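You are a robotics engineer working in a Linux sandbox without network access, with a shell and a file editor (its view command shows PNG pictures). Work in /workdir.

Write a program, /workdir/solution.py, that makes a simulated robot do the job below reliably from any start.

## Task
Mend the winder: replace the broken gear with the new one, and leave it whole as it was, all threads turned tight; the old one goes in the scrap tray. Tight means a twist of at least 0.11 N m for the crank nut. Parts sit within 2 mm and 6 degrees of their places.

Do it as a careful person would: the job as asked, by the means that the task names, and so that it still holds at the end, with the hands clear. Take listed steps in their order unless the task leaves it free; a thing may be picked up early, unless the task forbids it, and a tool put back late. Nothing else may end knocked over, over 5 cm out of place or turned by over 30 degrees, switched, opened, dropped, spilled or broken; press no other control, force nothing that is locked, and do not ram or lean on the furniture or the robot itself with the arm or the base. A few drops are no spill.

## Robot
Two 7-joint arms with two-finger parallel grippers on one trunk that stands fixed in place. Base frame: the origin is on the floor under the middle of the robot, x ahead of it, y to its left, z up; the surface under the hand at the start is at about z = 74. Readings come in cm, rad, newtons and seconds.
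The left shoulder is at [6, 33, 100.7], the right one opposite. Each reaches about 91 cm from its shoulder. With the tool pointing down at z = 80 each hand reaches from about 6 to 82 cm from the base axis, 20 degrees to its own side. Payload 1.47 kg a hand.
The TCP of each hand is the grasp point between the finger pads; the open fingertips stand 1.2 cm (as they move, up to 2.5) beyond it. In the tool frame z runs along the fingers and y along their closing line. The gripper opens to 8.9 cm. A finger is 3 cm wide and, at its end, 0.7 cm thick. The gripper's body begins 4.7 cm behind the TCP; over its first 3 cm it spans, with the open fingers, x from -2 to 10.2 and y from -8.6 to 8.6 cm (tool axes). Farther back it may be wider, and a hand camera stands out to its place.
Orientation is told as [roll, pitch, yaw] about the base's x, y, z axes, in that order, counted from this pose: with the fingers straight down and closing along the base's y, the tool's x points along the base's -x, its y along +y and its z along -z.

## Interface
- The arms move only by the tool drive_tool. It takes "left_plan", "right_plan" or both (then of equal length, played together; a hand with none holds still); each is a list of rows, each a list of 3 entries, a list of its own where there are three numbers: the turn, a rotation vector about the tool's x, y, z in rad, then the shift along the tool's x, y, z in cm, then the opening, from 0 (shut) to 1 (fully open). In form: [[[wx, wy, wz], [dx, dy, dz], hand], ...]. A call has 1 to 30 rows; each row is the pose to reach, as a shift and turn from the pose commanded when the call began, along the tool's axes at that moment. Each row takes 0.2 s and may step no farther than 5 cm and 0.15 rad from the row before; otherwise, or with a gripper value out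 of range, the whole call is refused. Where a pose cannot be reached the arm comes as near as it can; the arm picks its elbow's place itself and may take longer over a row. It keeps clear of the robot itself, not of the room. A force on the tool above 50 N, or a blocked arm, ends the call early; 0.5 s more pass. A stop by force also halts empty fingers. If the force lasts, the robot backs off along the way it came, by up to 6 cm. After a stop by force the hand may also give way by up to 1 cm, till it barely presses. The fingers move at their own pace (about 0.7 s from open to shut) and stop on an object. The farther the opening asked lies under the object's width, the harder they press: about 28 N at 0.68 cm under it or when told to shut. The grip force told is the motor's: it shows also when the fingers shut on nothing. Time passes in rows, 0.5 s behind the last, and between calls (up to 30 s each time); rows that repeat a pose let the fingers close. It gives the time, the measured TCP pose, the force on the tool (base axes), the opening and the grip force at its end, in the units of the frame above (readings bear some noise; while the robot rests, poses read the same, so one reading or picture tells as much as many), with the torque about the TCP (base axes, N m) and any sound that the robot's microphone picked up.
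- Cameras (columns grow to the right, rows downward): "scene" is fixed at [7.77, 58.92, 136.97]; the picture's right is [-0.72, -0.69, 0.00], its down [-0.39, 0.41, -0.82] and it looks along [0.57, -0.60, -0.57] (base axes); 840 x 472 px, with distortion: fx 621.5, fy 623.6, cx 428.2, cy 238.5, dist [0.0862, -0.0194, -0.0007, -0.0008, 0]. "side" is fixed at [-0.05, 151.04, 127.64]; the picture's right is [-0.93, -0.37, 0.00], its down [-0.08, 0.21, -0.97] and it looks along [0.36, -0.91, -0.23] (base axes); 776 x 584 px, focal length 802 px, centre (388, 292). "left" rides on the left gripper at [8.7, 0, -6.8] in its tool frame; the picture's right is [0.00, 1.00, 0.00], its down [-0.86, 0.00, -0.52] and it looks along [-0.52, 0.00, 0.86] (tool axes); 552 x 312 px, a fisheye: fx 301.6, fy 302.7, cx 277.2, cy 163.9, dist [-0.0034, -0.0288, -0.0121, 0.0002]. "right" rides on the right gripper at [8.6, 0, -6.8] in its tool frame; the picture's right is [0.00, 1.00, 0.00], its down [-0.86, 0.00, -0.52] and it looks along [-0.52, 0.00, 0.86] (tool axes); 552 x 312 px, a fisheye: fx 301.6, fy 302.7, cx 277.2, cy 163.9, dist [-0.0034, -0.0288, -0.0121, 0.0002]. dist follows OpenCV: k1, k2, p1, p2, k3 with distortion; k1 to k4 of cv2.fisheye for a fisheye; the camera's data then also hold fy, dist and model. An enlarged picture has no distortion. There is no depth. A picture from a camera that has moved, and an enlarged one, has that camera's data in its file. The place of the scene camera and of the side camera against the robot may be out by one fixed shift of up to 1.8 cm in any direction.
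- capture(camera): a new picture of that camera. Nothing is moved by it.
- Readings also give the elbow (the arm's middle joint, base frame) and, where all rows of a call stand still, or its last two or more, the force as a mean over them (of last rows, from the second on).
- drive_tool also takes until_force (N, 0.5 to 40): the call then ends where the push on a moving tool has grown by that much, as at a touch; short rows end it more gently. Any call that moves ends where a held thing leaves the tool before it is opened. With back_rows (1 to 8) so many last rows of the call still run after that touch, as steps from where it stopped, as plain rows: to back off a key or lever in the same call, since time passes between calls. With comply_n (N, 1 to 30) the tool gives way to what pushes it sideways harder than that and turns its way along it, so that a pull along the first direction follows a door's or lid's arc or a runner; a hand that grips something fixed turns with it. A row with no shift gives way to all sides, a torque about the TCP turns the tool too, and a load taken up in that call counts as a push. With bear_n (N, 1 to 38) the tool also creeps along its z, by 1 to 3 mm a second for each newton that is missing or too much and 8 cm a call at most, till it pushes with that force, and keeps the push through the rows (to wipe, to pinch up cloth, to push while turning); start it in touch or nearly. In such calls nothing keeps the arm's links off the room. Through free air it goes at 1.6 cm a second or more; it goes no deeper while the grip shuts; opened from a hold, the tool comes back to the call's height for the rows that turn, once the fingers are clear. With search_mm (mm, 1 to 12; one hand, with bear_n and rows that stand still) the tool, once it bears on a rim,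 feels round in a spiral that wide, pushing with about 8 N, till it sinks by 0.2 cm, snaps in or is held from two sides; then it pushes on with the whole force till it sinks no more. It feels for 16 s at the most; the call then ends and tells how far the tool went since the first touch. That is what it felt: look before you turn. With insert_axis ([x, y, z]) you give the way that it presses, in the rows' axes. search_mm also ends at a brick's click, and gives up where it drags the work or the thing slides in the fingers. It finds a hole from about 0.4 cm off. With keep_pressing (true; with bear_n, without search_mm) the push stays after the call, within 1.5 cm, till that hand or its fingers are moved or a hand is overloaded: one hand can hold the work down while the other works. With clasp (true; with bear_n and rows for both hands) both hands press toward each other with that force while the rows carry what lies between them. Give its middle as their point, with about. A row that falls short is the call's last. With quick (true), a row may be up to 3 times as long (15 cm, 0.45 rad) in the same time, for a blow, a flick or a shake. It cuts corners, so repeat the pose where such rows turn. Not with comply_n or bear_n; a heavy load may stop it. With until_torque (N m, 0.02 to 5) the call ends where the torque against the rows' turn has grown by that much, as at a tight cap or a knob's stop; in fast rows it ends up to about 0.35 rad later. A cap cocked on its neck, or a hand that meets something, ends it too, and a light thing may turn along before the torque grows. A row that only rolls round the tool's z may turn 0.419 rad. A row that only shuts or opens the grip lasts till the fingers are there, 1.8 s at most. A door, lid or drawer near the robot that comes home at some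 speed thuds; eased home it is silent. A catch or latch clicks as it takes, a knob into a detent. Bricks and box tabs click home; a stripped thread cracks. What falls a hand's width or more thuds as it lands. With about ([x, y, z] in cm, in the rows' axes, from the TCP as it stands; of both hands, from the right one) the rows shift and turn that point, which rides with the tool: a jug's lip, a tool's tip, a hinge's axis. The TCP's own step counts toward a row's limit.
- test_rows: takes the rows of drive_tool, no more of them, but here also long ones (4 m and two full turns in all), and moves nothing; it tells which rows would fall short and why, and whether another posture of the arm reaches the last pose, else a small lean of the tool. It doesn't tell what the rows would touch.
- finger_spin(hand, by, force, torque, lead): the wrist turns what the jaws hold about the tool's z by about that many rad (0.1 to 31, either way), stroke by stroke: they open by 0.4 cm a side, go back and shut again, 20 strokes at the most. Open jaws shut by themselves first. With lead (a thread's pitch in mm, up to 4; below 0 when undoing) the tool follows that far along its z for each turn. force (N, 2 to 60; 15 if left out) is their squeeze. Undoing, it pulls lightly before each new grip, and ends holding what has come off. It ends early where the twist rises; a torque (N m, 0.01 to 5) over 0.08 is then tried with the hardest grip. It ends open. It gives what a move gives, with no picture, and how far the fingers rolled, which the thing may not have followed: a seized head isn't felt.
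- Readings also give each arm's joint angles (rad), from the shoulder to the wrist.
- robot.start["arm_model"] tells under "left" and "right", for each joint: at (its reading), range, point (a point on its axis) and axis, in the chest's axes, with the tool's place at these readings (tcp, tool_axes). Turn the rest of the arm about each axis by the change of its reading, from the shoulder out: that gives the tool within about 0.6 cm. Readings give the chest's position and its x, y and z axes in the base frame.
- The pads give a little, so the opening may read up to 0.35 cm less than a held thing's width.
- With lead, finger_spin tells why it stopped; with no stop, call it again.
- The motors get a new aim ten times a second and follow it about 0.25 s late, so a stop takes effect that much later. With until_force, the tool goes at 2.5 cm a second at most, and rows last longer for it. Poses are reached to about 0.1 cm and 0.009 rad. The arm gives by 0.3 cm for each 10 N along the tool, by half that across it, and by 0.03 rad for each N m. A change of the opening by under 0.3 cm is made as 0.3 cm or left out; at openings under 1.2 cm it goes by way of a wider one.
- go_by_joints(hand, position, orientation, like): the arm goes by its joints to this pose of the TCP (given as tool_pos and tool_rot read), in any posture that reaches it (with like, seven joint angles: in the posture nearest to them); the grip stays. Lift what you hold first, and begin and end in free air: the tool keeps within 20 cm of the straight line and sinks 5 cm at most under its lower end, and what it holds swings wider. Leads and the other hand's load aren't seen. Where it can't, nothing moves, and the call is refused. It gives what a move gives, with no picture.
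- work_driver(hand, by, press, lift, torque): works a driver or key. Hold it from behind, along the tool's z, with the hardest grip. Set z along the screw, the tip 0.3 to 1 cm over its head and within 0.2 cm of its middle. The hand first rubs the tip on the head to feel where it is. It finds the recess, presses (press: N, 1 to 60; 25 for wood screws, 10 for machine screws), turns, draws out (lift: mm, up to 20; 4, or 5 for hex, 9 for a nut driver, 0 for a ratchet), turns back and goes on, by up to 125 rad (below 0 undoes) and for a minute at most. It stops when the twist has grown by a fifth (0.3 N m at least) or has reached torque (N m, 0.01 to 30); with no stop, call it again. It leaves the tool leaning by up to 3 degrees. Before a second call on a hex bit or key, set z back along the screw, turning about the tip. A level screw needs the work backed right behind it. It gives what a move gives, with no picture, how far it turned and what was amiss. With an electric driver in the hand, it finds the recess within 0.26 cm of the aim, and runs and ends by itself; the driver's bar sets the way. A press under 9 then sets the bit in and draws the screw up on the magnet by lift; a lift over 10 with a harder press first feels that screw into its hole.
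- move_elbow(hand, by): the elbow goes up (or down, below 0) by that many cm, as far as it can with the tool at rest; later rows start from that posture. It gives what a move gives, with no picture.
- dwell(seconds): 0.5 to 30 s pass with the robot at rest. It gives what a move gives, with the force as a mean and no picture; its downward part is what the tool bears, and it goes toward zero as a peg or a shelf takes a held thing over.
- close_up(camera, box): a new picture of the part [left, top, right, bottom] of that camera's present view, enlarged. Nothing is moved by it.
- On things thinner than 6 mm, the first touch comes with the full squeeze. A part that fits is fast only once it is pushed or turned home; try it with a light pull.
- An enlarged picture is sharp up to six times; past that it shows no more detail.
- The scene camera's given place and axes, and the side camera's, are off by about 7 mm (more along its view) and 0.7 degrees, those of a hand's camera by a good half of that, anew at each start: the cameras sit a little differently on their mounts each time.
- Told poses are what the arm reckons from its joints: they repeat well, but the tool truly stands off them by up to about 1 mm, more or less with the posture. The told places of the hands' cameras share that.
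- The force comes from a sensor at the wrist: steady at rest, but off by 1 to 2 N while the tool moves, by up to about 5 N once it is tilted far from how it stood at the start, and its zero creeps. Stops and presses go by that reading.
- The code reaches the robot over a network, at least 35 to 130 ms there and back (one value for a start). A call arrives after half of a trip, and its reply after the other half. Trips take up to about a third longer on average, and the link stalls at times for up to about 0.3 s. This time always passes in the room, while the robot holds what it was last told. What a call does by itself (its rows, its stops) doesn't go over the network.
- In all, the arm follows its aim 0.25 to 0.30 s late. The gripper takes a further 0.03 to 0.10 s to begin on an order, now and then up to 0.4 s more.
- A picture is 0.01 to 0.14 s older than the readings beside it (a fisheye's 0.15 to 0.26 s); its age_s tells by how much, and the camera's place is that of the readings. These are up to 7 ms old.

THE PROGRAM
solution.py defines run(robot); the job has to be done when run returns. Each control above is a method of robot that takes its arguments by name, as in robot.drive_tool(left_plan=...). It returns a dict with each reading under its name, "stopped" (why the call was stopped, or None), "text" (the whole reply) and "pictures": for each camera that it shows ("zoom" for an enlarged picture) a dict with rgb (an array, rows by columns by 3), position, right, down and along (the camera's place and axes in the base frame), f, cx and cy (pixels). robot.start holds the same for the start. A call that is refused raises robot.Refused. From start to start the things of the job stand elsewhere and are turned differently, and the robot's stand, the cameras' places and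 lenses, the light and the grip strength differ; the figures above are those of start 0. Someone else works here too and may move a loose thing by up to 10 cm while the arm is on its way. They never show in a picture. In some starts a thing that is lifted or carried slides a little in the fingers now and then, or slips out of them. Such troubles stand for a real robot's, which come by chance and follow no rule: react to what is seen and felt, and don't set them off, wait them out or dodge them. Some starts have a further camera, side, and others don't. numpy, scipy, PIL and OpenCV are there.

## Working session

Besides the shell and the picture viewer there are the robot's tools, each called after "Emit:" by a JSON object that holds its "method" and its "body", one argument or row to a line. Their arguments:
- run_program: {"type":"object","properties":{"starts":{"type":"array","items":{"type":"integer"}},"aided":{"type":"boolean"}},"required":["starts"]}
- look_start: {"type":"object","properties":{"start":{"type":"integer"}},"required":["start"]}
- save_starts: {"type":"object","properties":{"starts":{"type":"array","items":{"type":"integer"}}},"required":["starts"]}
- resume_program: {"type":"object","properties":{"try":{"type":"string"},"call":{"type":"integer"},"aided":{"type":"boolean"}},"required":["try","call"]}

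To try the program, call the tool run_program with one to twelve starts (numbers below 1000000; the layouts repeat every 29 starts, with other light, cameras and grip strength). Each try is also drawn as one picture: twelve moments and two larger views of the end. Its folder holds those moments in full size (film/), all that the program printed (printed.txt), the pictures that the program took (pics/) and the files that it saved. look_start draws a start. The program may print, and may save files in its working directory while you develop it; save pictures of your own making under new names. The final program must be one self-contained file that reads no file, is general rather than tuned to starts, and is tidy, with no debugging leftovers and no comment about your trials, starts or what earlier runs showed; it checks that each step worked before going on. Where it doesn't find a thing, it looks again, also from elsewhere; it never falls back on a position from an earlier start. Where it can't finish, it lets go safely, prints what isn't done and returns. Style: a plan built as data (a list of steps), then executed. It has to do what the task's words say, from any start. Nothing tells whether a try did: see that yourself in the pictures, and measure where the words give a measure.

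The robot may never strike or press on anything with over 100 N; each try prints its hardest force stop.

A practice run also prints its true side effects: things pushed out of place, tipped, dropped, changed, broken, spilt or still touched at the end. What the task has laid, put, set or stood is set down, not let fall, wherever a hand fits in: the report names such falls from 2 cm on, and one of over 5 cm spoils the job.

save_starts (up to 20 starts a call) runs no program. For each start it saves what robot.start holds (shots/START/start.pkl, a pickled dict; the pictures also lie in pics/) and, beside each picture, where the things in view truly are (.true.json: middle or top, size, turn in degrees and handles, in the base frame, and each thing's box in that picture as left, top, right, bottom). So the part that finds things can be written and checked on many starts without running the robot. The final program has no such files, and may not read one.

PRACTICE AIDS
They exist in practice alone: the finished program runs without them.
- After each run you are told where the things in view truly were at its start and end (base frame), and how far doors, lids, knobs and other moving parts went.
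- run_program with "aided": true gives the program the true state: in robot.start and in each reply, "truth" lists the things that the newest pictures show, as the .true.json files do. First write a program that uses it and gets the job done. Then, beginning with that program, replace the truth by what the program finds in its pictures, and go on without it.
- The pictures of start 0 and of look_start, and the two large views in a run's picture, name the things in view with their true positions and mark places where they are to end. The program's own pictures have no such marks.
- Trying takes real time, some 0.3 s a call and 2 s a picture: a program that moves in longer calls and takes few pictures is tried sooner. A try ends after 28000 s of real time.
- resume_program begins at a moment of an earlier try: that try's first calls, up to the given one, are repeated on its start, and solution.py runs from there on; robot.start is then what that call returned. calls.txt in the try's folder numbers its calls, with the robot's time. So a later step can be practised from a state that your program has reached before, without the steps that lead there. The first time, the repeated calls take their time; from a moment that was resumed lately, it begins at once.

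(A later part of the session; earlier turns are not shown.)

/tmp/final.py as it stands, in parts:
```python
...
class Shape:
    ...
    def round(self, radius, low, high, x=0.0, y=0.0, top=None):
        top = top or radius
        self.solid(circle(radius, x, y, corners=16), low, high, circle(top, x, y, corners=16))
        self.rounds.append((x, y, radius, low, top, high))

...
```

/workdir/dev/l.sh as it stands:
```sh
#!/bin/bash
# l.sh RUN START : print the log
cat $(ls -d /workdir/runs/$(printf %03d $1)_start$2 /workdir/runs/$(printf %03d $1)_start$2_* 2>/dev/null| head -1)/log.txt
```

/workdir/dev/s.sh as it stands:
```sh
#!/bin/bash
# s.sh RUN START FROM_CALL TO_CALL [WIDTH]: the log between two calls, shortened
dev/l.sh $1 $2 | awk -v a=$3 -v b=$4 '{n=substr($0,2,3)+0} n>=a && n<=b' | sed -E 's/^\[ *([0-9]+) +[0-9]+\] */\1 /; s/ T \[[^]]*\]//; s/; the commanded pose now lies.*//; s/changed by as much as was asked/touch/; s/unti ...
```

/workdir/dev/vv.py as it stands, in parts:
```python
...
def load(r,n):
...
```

```bash
cd /workdir; n=$(grep "was blocked" runs/028_start26/log.txt | head -1| cut -c2-4); dev/s.sh 28 26 $((n-9)) $((n+3)) 200 | grep -v "fit in sightings\|look_\|review\|locate\|inspect" | sed -E 's/ J \[[^]]*\]//' | head -30; for s in 19 20 24 26; do echo == $s; grep -B3 "fell short" runs/028_start$s/log.txt | grep "\. [lr] " | sed -E 's/^\[ *([0-9]+) +[0-9]+\] */\1 /; s/ F \[[^]]*\] T \[[^]]*\]//' | cut -c1-330 | tail -6; done
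```

```text
127 fit crank v[35] (False,) score 0.79 n297 free [50.78 16.71 76.30] y-105.0 t92.8 | err [ 0.09 -0.06  0.06] dyaw 8.0 tilt 92 0.1s
128 . l 1  -> [53.28, 11.51, 80.97] [0.003, -0.3, 2.742] F [0.9, -0.2, -0.4] o 3.05  
129 . l 10 {'uf': 5} -> [52.42, 11.92, 77.63] [0.003, -0.3, 2.742] F [1.2, -0.3, -0.1] o 3.05  
130 . l 1  -> [52.44, 11.94, 77.67] [0.003, -0.3, 2.74] F [1.4, 0.4, 0.6] o 1.59  
130 lift left crank
131 . l 3 {'uf': 9} -> [52.4, 11.93, 78.61] [0.003, -0.3, 2.74] F [0.9, -0.2, -0.7] o 1.59  
131 lay left 
132 . l 17  -> [47.22, 9.84, 79.92] [-0.014, 1.197, 2.665] F [1.0, 0.1, -0.9] o 1.59  
132 see_held left
133 fit in see_held v[36] score 0.62 n133 [49.98 12.82 76.30] y-110.1 t3.7
133 fit in see_held v[36] score 0.79 n162 [49.90 12.83 76.39] y-108.5 t9.4
133 = crank [49.90 12.83 76.39] y-108.5 t9.4 seat [11.11 -2.17  0.16] | err [ 0.06 -0.03  0.05] dyaw -0.5 tilt 6
134 . l 1  -> [47.05, 10.06, 79.69] [-0.035, 1.295, 2.613] F [0.7, 0.5, -1.0] o 1.59  
135 . l 3 {'uf': 4} -> [47.09, 10.06, 79.0] [-0.037, 1.298, 2.615] F [1.1, 0.3, -0.7] o 1.59  
136 . l 11 {'uf': 2.5} -> [47.01, 9.84, 78.93] [-0.008, 1.302, 2.633] F [0.8, 0.2, -0.8] o 1.59 row 5: the arm was blocked (hand on something outside); the comm
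136 TROUBLE the left arm was stopped: stopped in row 5 (left hand): the arm was blocked (hand on something outside); the commanded pose is now the measured one
136 recover crank
136 lift left crank
137 . l 3 {'uf': 9} -> [46.87, 9.88, 79.87] [-0.008, 1.302, 2.633] F [0.9, 0.1, -0.9] o 1.59  hardest press of base, trunk or arm so far: 54 N stops so far: 1
137 park left
137 TROUBLE there is no room for the crank
137 set_down left
138 . l 15 {'uf': 3} -> [46.81, 9.58, 78.98] [0.014, 1.304, 2.654] F [1.0, 0.5, -1.2] o 1.59 row 8: the arm was blocked (hand on something outside); the command
138 TROUBLE the left arm was stopped: stopped in row 8 (left hand): the arm was blocked (hand on something outside); the commanded pose is now the measured one
139 . l 1  -> [46.86, 9.63, 79.0] [0.011, 1.304, 2.651] F [0.8, 0.1, -0.8] o 3.56  the left wrist leant on something, up to 21 N hardest press of base, trunk or
== 19
24 . l drive 1  -> [62.87, -16.8, 88.41] [0.186, -0.131, -2.409] o 6.01 J [0.7, 1.2, -0.1, 0.4, 0.3, 1.3, 1.4]  
25 . l drive 2  -> [62.71, -16.63, 89.94] [0.188, -0.129, -2.409] o 6.01 J [0.7, 1.2, -0.1, 0.4, 0.3, 1.4, 1.4]  
== 20
130 . r drive 1  -> [71.79, -14.01, 91.37] [-0.211, 0.135, 0.993] o 3.19 J [0.7, 1.0, -0.8, 1.0, 0.4, 1.3, 2.3]  
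131 . r drive 23  -> [73.09, -13.63, 87.8] [-0.101, -0.033, -2.745] o 3.19 J [0.3, 1.1, -0.2, 0.6, 0.2, 1.5, -0.2]  
132 . r drive 25  -> [73.01, -13.56, 87.7] [-0.103, -0.04, -2.639] o 3.19 J [0.3, 1.2, -0.1, 0.4, 0.2, 1.6, -0.3]  
136 . r drive 2  -> [72.76, -13.68, 89.53] [-0.101, -0.037, -2.639] o 3.19 J [0.3, 1.2, -0.1, 0.4, 0.2, 1.6, -0.3]  
140 . r drive 1  -> [72.34, -13.75, 91.4] [-0.101, -0.037, -2.639] o 3.19 J [0.2, 1.2, 0.0, 0.4, 0.1, 1.7, -0.2]  
== 24
496 . r drive 2 {'until_force': 9} -> [55.98, 13.71, 88.72] [-0.005, -0.199, -0.648] o 3.53 J [0.7, 0.8, 0.2, 1.0, -0.3, 1.3, -1.6]  
497 . r drive 22  -> [55.98, 13.41, 88.71] [0.0, -0.203, -1.414] o 3.53 J [0.8, 1.2, -0.0, 0.4, -0.2, 1.7, -0.9]  
== 26
44 . l drive 1  -> [67.3, -11.14, 87.9] [0.173, -0.166, -2.224] o 5.99 J [0.6, 1.2, -0.1, 0.5, 0.3, 1.3, 1.4]  
45 . l drive 2  -> [67.16, -11.02, 90.27] [0.18, -0.165, -2.225] o 5.99 J [0.6, 1.2, -0.1, 0.4, 0.2, 1.4, 1.5]  
```

```bash
cd /workdir; dev/s.sh 28 20 122 150 190 | grep -v "fit in sightings\|look_\|review\|locate\|inspect" | sed -E 's/ F \[[^]]*\]//' | head -42
```

```text
122 . r 15  -> [71.9, -12.49, 86.35] [0.295, -0.073, -1.062] o 8.87 J [0.2, 0.7, 0.1, 1.5, -0.1, 0.7, -1.7]  
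123 fit new gear v[27] (True,) score 0.85 n556 free [76.02 -13.53 75.42] y77.1 t0.3 | err [ 0.12 -0.04  0.66] dyaw 0.1 tilt 0 1.3s
124 . r 17  -> [74.19, -12.91, 87.8] [0.153, 0.26, -2.339] o 8.87 J [0.4, 0.7, -0.1, 1.4, 0.1, 0.7, -0.6]  
125 fit new gear v[28] (True,) score 0.83 n565 free [75.75 -13.79 75.24] y77.1 t0.4 | err [-0.15 -0.3   0.48] dyaw 0.1 tilt 0 1.3s
126 . r 16  -> [74.39, -15.57, 87.66] [-0.218, 0.206, 2.595] o 8.87 J [0.5, 0.7, -0.4, 1.4, 0.4, 0.8, 0.6]  
127 fit new gear v[29] (True,) score 0.83 n556 free [75.41 -13.59 75.25] y77.0 t0.3 | err [-0.5  -0.09  0.49] dyaw 0.0 tilt 0 1.2s
128 . r 18  -> [71.79, -13.99, 91.38] [-0.211, 0.135, 1.0] o 8.87 J [0.7, 1.0, -0.8, 1.0, 0.4, 1.3, 2.3]  
129 fit new gear v[30] (True,) score 0.85 n555 free [75.69 -13.06 75.27] y77.1 t0.2 | err [-0.2   0.45  0.51] dyaw 0.1 tilt 0 1.2s
129 fit in calibrate v[27, 28, 29, 30] score 0.82 n2231 [75.83 -13.43 74.91] y77.2 t0.2
129 fit in calibrate v[27, 28, 29, 30] score 0.82 n2231 [75.86 -13.43 74.80] y77.2 t0.0
129 = mount [-0.32 -0.57  0.37] [-0.32  0.19 -0.05]
130 . r 1  -> [71.79, -14.01, 91.37] [-0.211, 0.135, 0.993] o 3.19 J [0.7, 1.0, -0.8, 1.0, 0.4, 1.3, 2.3]  
131 . r 23  -> [73.09, -13.63, 87.8] [-0.101, -0.033, -2.745] o 3.19 J [0.3, 1.1, -0.2, 0.6, 0.2, 1.5, -0.2]  
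132 . r 25  -> [73.01, -13.56, 87.7] [-0.103, -0.04, -2.639] o 3.19 J [0.3, 1.2, -0.1, 0.4, 0.2, 1.6, -0.3]  
132 TROUBLE the right arm fell short
132 recover new gear
133 . r 1  -> [73.04, -13.55, 87.65] [-0.103, -0.04, -2.639] o 3.19 J [0.3, 1.2, -0.1, 0.4, 0.2, 1.6, -0.3]  
134 . r 3  -> [72.94, -13.58, 88.48] [-0.101, -0.037, -2.639] o 3.19 J [0.3, 1.2, -0.1, 0.4, 0.2, 1.6, -0.3]  
135 fit new gear v[31] (False,) score 0.85 n554 flat [75.83 -13.49 74.79] y77.2 t0.0 | err [-0.07  0.01  0.03] dyaw 0.2 tilt 0 0.2s
135 = new gear [75.83 -13.49 74.79] y77.2 t0.0 seat [23.   -1.82  0.  ] | err [-0.07  0.01  0.03] dyaw 0.2 tilt 0
135 = new gear [75.83 -13.49 74.79] y77.2 t0.0 seat [23.   -1.82  0.  ] | err [-0.07  0.01  0.03] dyaw 0.2 tilt 0
135 choose_grasp new gear 
135 approach right new gear 
136 . r 2  -> [72.76, -13.68, 89.53] [-0.101, -0.037, -2.639] o 3.19 J [0.3, 1.2, -0.1, 0.4, 0.2, 1.6, -0.3]  
136 TROUBLE the right arm fell short
136 recover new gear
137 . r 1  -> [72.74, -13.69, 89.57] [-0.101, -0.037, -2.639] o 3.19 J [0.3, 1.2, -0.1, 0.4, 0.2, 1.6, -0.3]  
138 . r 2  -> [72.54, -13.75, 90.34] [-0.101, -0.037, -2.639] o 3.19 J [0.2, 1.1, 0.0, 0.5, 0.1, 1.6, -0.2]  
139 fit new gear v[32] (False,) score 0.85 n560 flat [75.83 -13.47 74.79] y77.2 t0.0 | err [-0.07  0.03  0.03] dyaw 0.2 tilt 0 0.2s
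139 = new gear [75.83 -13.47 74.79] y77.2 t0.0 seat [22.98 -1.82  0.  ] | err [-0.07  0.03  0.03] dyaw 0.2 tilt 0
139 = new gear [75.83 -13.47 74.79] y77.2 t0.0 seat [22.98 -1.82  0.  ] | err [-0.07  0.03  0.03] dyaw 0.2 tilt 0
139 choose_grasp new gear 
139 approach right new gear 
140 . r 1  -> [72.34, -13.75, 91.4] [-0.101, -0.037, -2.639] o 3.19 J [0.2, 1.2, 0.0, 0.4, 0.1, 1.7, -0.2]  
140 TROUBLE the right arm fell short
140 recover new gear
141 . r 1  -> [72.33, -13.79, 91.45] [-0.101, -0.037, -2.639] o 3.19 J [0.2, 1.2, 0.0, 0.4, 0.1, 1.7, -0.2]  
142 . r 1  -> [72.15, -13.82, 92.84] [-0.101, -0.028, -2.639] o 3.19 J [0.2, 1.1, 0.1, 0.5, 0.0, 1.6, -0.2]  
143 . r go_by  {'position': [72.15, -13.82, 92.84], 'orientation': [-0.101, -0.028, -2.639], 'like': [0, 0.3, 0, 0.471, 0, 1.634, -0.23]} -> [72.15, -13.85, 92.8] [-0.101, -0.028, -2.639] F 
144 . r 6  -> [74.35, -13.26, 87.38] [0.068, 0.29, -2.63] o 3.19 J [0.2, 0.7, 0.0, 1.4, -0.0, 0.7, -0.2]  
145 fit new gear v[33] (False,) score 0.84 n561 flat [75.85 -13.43 74.79] y77.2 t0.0 | err [-0.05  0.07  0.03] dyaw 0.2 tilt 0 0.2s
145 = new gear [75.85 -13.43 74.79] y77.2 t0.0 seat [22.96 -1.82  0.  ] | err [-0.05  0.07  0.03] dyaw 0.2 tilt 0
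```

```bash
cd /workdir; grep "FORCED\|TROUBLE\|sight cone\|stand_up\|hunt\|carry_out" runs/028_start24/log.txt | sed -E 's/^\[ *([0-9]+) +[0-9]+\] */\1 /; s/ next.*//; s/dyaw [-0-9.]* //' | cut -c1-140 | awk '$1>290' | awk 'NR<14 || NR%5==0 || !/sight/' | head -40
```

```text
296 carry_out  broken gear
313 carry_out  winder
315 carry_out  new gear
322 FORCED DROP new gear 10
322 TROUBLE the new gear slipped out of the right hand
324 hunt new gear
351 carry_out  guard
376 carry_out  crank
394 carry_out  nut
420 carry_out  cone
424 TROUBLE the cone is not where it was
429 hunt cone
432 sight cone v[121] [39.97  7.92 76.02] 4s 0.51 [47.30 9.53 79.00] y-88.4 t94.8 | err [11.67  0.53  1.91] tilt 106
436 stand_up cone
442 TROUBLE the fingers did not close on the cone
444 hunt cone
453 stand_up cone
473 hunt cone
497 TROUBLE the right arm fell short
536 carry_out  crank
536 carry_out  cone
549 carry_out  cone
566 carry_out  cone
583 carry_out  cone
```

```bash
cd /workdir; python - <<'EOF'
import pickle,glob
last=None
for f in sorted(glob.glob('runs/028_start24/v*.pkl')):
    d=pickle.load(open(f,'rb')); t=d['truth'].get('winding cone'); c=d['truth'].get('winder crank')
    k=(tuple(round(x) for x in t['centre']),t['tilt'])
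    if k!=last: print(f[-7:-4],t['centre'],t['tilt'],d['hand'],'belief',d['parts']['cone'][0][:3,3].round(1),round(d['parts']['cone'][0][2,2],2),d['parts']['cone'][1],'crank',c['yaw']); last=k
EOF
grep -n "v\[11[89]\]\|v\[120\]" runs/028_start24/log.txt | cut -c1-200; grep "= crank" runs/028_start24/log.txt | tail -9 | cut -c1-130 | uniq
```

```text
001 [56.5, 13.5, 83.3] 0 left belief [56.3 13.9 78.6] 1.0 True crank -97.0
012 [39.7, 11.5, 76.7] 106 left belief [49.1 11.  79.1] 1.0 False crank -97.0
072 [38.4, 9.3, 76.7] 106 right belief [42.7  7.1 78.3] 0.17 False crank -97.0
076 [39.9, 8.1, 80.4] 3 right belief [39.6  7.9 75.6] 1.0 True crank -97.0
077 [39.9, 8.0, 78.7] 0 right belief [39.8  7.9 74.1] 1.0 False crank -97.0
091 [30.9, 8.9, 76.7] 106 right belief [40.   7.9 74. ] 1.0 True crank -97.0
129 [64.1, -7.6, 81.1] 3 right belief [64.1 -7.7 76.5] 1.0 True crank -96.0
130 [64.0, -7.6, 79.5] 0 right belief [64.  -7.7 75.1] 1.0 False crank -96.0
134 [56.4, 13.4, 85.6] 0 right belief [56.5 13.4 80.8] 1.0 True crank -96.0
135 [39.7, 8.0, 80.2] 0 right belief [39.7  8.1 75.6] 1.0 True crank -96.0
136 [39.9, 8.0, 78.7] 0 right belief [39.9  8.  74.2] 1.0 True crank -96.0
138 [56.5, 13.4, 85.4] 0 left belief [56.5 13.4 80.7] 1.0 True crank -96.0
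139 [56.5, 13.5, 83.3] 0 left belief [56.7 13.5 78.6] 1.0 True crank -93.0
144 [56.5, 13.4, 83.3] 0 left belief [56.6 13.4 78.5] 1.0 True crank -93.0
784:[424  1294]   fit cone v[118] (False,) score 0.19 n317 flat [39.99 8.20 74.02] y0.0 t0.0 | err [ 9.09 -0.7   2.07] dyaw 7.0 tilt 106 0.1s
792:[427  1296]     fit cone v[119] (False,) score 0.23 n320 free [40.05 7.94 74.24] y-0.0 t2.7 | err [ 9.06 -0.76  2.28] dyaw 7.0 tilt 106 0.1s
[394  1087]  = crank [55.39 3.91 78.88] y-95.5 t4.9 seat [0.05 0.26 0.09] | err [ 0.08 -0.06  0.16] dyaw 0.5 tilt 4
[536  1567]  = crank [55.52 4.00 78.81] y-95.2 t4.9 seat [0.05 0.26 0.09] | err [0.12 0.03 0.09] dyaw -2.2 tilt 4
[540  1573]  = crank [55.44 4.01 78.74] y-92.6 t5.9 seat [0.   0.18 0.1 ] | err [ 0.15  0.01 -0.02] dyaw 0.4 tilt 4
[549  1586]  = crank [55.44 3.99 78.59] y-96.8 t6.1 seat [0.   0.18 0.1 ] | err [ 0.03 -0.01 -0.17] dyaw -3.8 tilt 4
[557  1598]  = crank [55.48 3.98 78.69] y-92.8 t6.8 seat [0.01 0.15 0.12] | err [ 0.13 -0.05 -0.09] dyaw 0.2 tilt 4
[566  1611]  = crank [55.50 4.01 78.72] y-96.7 t6.8 seat [0.01 0.15 0.12] | err [ 0.03 -0.01 -0.06] dyaw -3.7 tilt 4
[574  1622]  = crank [55.42 3.96 78.56] y-92.4 t4.7 seat [0.05 0.01 0.08] | err [ 0.16 -0.   -0.16] dyaw 0.6 tilt 4
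[583  1636]  = crank [55.39 4.00 78.42] y-96.7 t4.9 seat [0.05 0.01 0.08] | err [-0.    0.03 -0.31] dyaw -0.7 tilt 4
[591  1648]  = crank [55.49 3.98 78.66] y-96.1 t6.1 seat [0.04 0.12 0.11] | err [ 0.06 -0.03 -0.1 ] dyaw -0.1 tilt 4
```

```bash
cd /workdir; a=$(grep "v\[77\]" runs/028_start24/log.txt | head -1 | cut -c2-4); b=$(grep "v\[91\]" runs/028_start24/log.txt | head -1 | cut -c2-4); echo $a $b; dev/s.sh 28 24 $a $b 190 | grep "^[0-9]* *\. \|FORCED\|carry_out" | sed -E "s/ F \[[^]]*\]//; s/\{'position[^}]*\}//" | cut -c1-150 | awk '!/ 1  ->|uf/' | head -50; python - <<'EOF'
import pickle,glob
for n in range(76,93):
    d=pickle.load(open(f'runs/028_start24/v{n:03d}.pkl','rb')); t=d['truth'].get('winding cone'); print(n,t['centre'],t['tilt'],d['parts']['cone'][1],d['tool'][:3,3].round(0),end=' | ')
EOF
```

```text
220 288
221 . r 3  -> [42.5, 10.85, 92.82] [0.002, 0.0, -2.258] o 8.87 J [1.3, 0.4, -0.5, 1.7, 0.2, 1.1, -0.1]  
223 . r 13  -> [37.65, 11.2, 92.82] [0.0, 0.002, -0.951] o 8.87 J [1.2, 0.3, -0.3, 1.8, 0.1, 1.1, -1.3]  
224 carry_out  nut
226 . r 8  -> [55.41, 3.99, 87.5] [0.005, -0.002, -1.166] o 3.44 J [0.9, 0.6, -0.4, 1.5, 0.2, 1.1, -1.5]  
230 . r finge  {'by': -12.566370614359172, 'force': 25, 'lead': -1.0} -> [55.34, 3.91, 83.41] [0.011, 0.002, -1.188] o 3.25 J [0.5, 0.6, 0.2, 1.6, -0.
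232 . r finge  {'by': -12.566370614359172, 'force': 25, 'lead': -1.0} -> [55.36, 3.93, 83.58] [-0.007, -0.002, -1.181] o 3.16 J [0.4, 0.7, 0.4, 1.5, -
234 . r finge  {'by': -12.566370614359172, 'force': 25, 'lead': -1.0} -> [55.38, 3.92, 84.17] [-0.007, 0.0, -1.176] o 2.05 J [0.3, 0.7, 0.4, 1.5, -0.3
236 . r 10  -> [65.9, 2.47, 79.1] [-0.007, 0.0, -1.176] o 2.05 J [0.4, 1.1, 0.3, 1.0, -0.3, 1.2, -1.3]  
242 . r 3  -> [65.99, 2.47, 78.72] [-0.007, 0.0, -1.176] o 3.41 J [0.4, 1.1, 0.3, 1.0, -0.3, 1.2, -1.3]  
243 . r 3  -> [65.95, 2.45, 82.15] [-0.009, 0.0, -1.176] o 3.35 J [0.4, 1.0, 0.3, 0.9, -0.3, 1.2, -1.3]  
244 . r 8  -> [65.32, 3.15, 84.52] [-0.005, -0.002, -0.647] o 3.41 J [0.3, 1.0, 0.4, 0.9, -0.4, 1.3, -1.8]  
245 carry_out  crank
247 . r 12  -> [54.96, 0.92, 86.06] [0.003, -0.002, -1.69] o 3.69 J [0.4, 0.5, 0.3, 1.6, -0.2, 1.0, -0.7]  
253 . r 9  -> [63.92, -6.98, 78.99] [-0.002, 0.0, -1.691] o 1.77 J [0.2, 0.8, 0.3, 1.5, -0.2, 0.9, -0.9]  
259 . r 3  -> [63.89, -6.77, 78.62] [-0.002, -0.061, -1.691] o 3.56 J [0.3, 0.8, 0.2, 1.4, -0.3, 1.0, -0.9]  
260 . r 3  -> [63.9, -6.77, 82.16] [-0.002, -0.061, -1.691] o 3.56 J [0.3, 0.8, 0.2, 1.4, -0.2, 1.1, -0.9]  
261 . r 5  -> [64.52, -3.99, 87.04] [0.002, -0.002, -1.691] o 3.56 J [0.3, 0.7, 0.3, 1.3, -0.2, 1.1, -0.9]  
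262 carry_out  guard
264 . r 16  -> [55.97, 8.65, 85.55] [-0.002, 0.0, 3.021] o 2.76 J [0.7, 0.7, 0.0, 1.3, -0.0, 1.1, 0.8]  
270 . r 6  -> [49.86, 14.1, 89.39] [0.002, 0.002, 3.018] o 2.23 J [0.8, 0.7, 0.0, 1.3, -0.0, 1.2, 1.0]  
270 FORCED DROP guard 4
272 . r 6  -> [49.78, 14.1, 95.36] [0.002, 0.0, 3.018] o 2.85 J [0.8, 0.6, 0.0, 1.2, -0.0, 1.3, 1.0]  
273 . r 4  -> [55.61, 12.19, 93.23] [0.002, 0.0, 3.018] o 2.85 J [0.7, 0.8, 0.0, 1.0, -0.0, 1.4, 0.9]  
276 . r 4  -> [50.67, 10.15, 90.13] [0.002, 0.0, 3.018] o 8.87 J [0.7, 0.6, 0.0, 1.4, -0.0, 1.1, 0.9]  
278 . r 13  -> [48.36, 14.51, 90.14] [0.0, 0.003, -1.958] o 8.87 J [0.6, 0.6, 0.3, 1.3, -0.2, 1.2, -0.2]  
281 . r 13  -> [45.96, 11.96, 83.27] [0.023, 0.082, 3.098] o 2.79 J [0.8, 0.6, 0.0, 1.7, -0.1, 0.9, 1.0]  
287 . r 17  -> [38.0, 24.96, 78.79] [0.002, -0.201, 3.1] o 0.99 J [0.9, 1.0, 0.2, 1.1, 0.0, 1.2, 1.0]  
76 [39.9, 8.1, 80.4] 3 True [39.  7. 82.] | 77 [39.9, 8.0, 78.7] 0 False [44. 12. 93.] | 78 [39.9, 8.0, 78.7] 0 True [42. 11. 93.] | 79 [39.9, 8.0, 78.7] 0 True [38. 11. 93.] | 80 [39.9, 8.0, 78.7] 0 True [55.  4. 88.] | 81 [39.9, 8.0, 78.7] 0 True [66.  2. 79.] | 82 [39.9, 8.0, 78.7] 0 True [65.  3. 85.] | 83 [39.9, 8.0, 78.7] 0 True [55.  1. 86.] | 84 [39.9, 8.0, 78.7] 0 True [64. -7. 79.] | 85 [39.9, 8.0, 78.7] 0 True [65. -4. 87.] | 86 [39.9, 8.0, 78.7] 0 True [56.  9. 86.] | 87 [39.8, 8.0, 78.7] 0 True [56. 12. 93.] | 88 [39.8, 8.0, 78.7] 0 True [51. 10. 90.] | 89 [39.8, 8.0, 78.7] 0 True [48. 15. 90.] | 90 [39.8, 8.0, 78.7] 0 True [46. 12. 83.] | 91 [30.9, 8.9, 76.7] 106 True [38. 25. 79.] | 92 [30.9, 8.9, 76.7] 106 True [41. 24. 89.] | 
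```

```bash
cd /workdir; for s in 23 28; do n=$(grep "TROUBLE the guard is not" runs/028_start$s/log.txt | head -1 | cut -c2-4); dev/s.sh 28 $s $((n-9)) $((n+9)) 150 | grep "fit guard\|sight \|TROUBLE" | grep -v "fit in" | sed 's/ next.*//' ; echo; done; cat > dev/mv.py <<'EOF'
import pickle,glob,sys,numpy as np
for d in sorted(sum((glob.glob(f'/workdir/runs/{int(r):03d}_*') for r in sys.argv[1:]),[])):
    last={}
    for f in sorted(glob.glob(d+'/v*.pkl')):
        v=pickle.load(open(f,'rb'))
        for n,k in (('winder base','winder'),('scrap tray','scrap tray'),('new gear','new gear'),('winding cone','cone'),('gear guard','guard'),('winder crank','crank'),('crank nut','nut'),('winder parts board',None)):
            t=v['truth'].get(n)
            if not t: continue
            c=np.array(t['centre']); bel=v['parts'][k][0][:3,3].round(1).tolist() if k else 0; found=v['parts'][k][1] if k else 1
            if n in last and np.linalg.norm(c-last[n][0])>1.5 and found and last[n][2] and np.linalg.norm(np.subtract(bel,last[n][1]))<0.5 and last[n][3]: print(d[-11:],f[-7:-4],n,last[n][0],c,t['tilt'])
            ok=k is None or np.linalg.norm((c-bel)[:2])<5.3
            last[n]=(c,bel,found,ok)
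EOF
python dev/mv.py 22 23 26 28
```

```text
185 fit guard v[45] (False,) score 0.09 n403 flat [39.94 20.49 73.99] y-79.0 t0.0 | err [-0.88 -5.29 -0.01] dyaw 1.0 tilt 0 0.1s
185 TROUBLE the guard is not where it was
188 fit guard v[46] (False,) score 0.07 n410 flat [39.71 20.54 73.99] y-77.5 t0.0 | err [-1.21 -5.26 -0.01] dyaw 2.5 tilt 0 0.1s
190 fit guard v[46, 47] (True,) score 0.32 n739 flat [40.66 25.77 73.99] y10.3 t0.0 | err [-3.17 -4.41 -0.01] dyaw 90.3 tilt 0 0.8s
193 sight guard v[48] [39.23 24.14 75.99] 13s 0.80 [40.73 25.69 73.79] y-79.5 t1.4 | err [-0.06 -0.06 -0.31] dyaw 0.5 tilt 0

110 sight guard v[24] [60.62 19.97 76.03] 18s 0.72 [63.70 16.69 75.83] y-23.1 t10.9 | err [-0.03  0.13  0.08] dyaw 0.9 tilt 12
114 sight guard v[25, 26] [60.22 18.2  76.37] 36s 0.72 [63.71 16.68 75.79] y-23.4 t11.1 | err [0.01 0.15 0.08] dyaw 0.6 tilt 12
114 fit guard v[25, 26] (False,) score 0.72 n879 free [63.71 16.68 75.79] y-23.4 t11.1 | err [0.01 0.15 0.08] dyaw 0.6 tilt 12 0.3s
117 fit guard v[27] (False,) score 0.15 n405 flat [63.58 16.72 74.83] y-24.4 t0.0 | err [-0.17 -5.92  0.03] dyaw -4.4 tilt 0 0.2s
117 TROUBLE the guard is not where it was
120 fit guard v[28] (False,) score 0.15 n409 flat [63.71 16.62 74.83] y-20.1 t0.0 | err [-0.15 -6.28  0.03] dyaw -0.1 tilt 0 0.2s
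122 fit guard v[28, 29] (True,) score 0.23 n591 flat [53.54 16.51 74.83] y159.9 t0.0 | err [-3.2  -9.    0.03] dyaw 179.9 tilt 0 1.0s
125 sight guard v[30] [60.25 18.21 76.03] 16s 0.79 [63.76 22.98 74.86] y-20.2 t0.2 | err [-0.1   0.1   0.05] dyaw -0.2 tilt 0

026_start17 061 winding cone [51.4 16.4 78.7] [51.1 21.6 78.7] 0
028_start23 045 gear guard [39.2 24.1 74.9] [40.1 29.5 74.9] 0
028_start24 091 winding cone [39.8  8.  78.7] [30.9  8.9 76.7] 106
028_start28 027 gear guard [60.3 18.2 76.6] [60.3 24.2 75.7] 0
```

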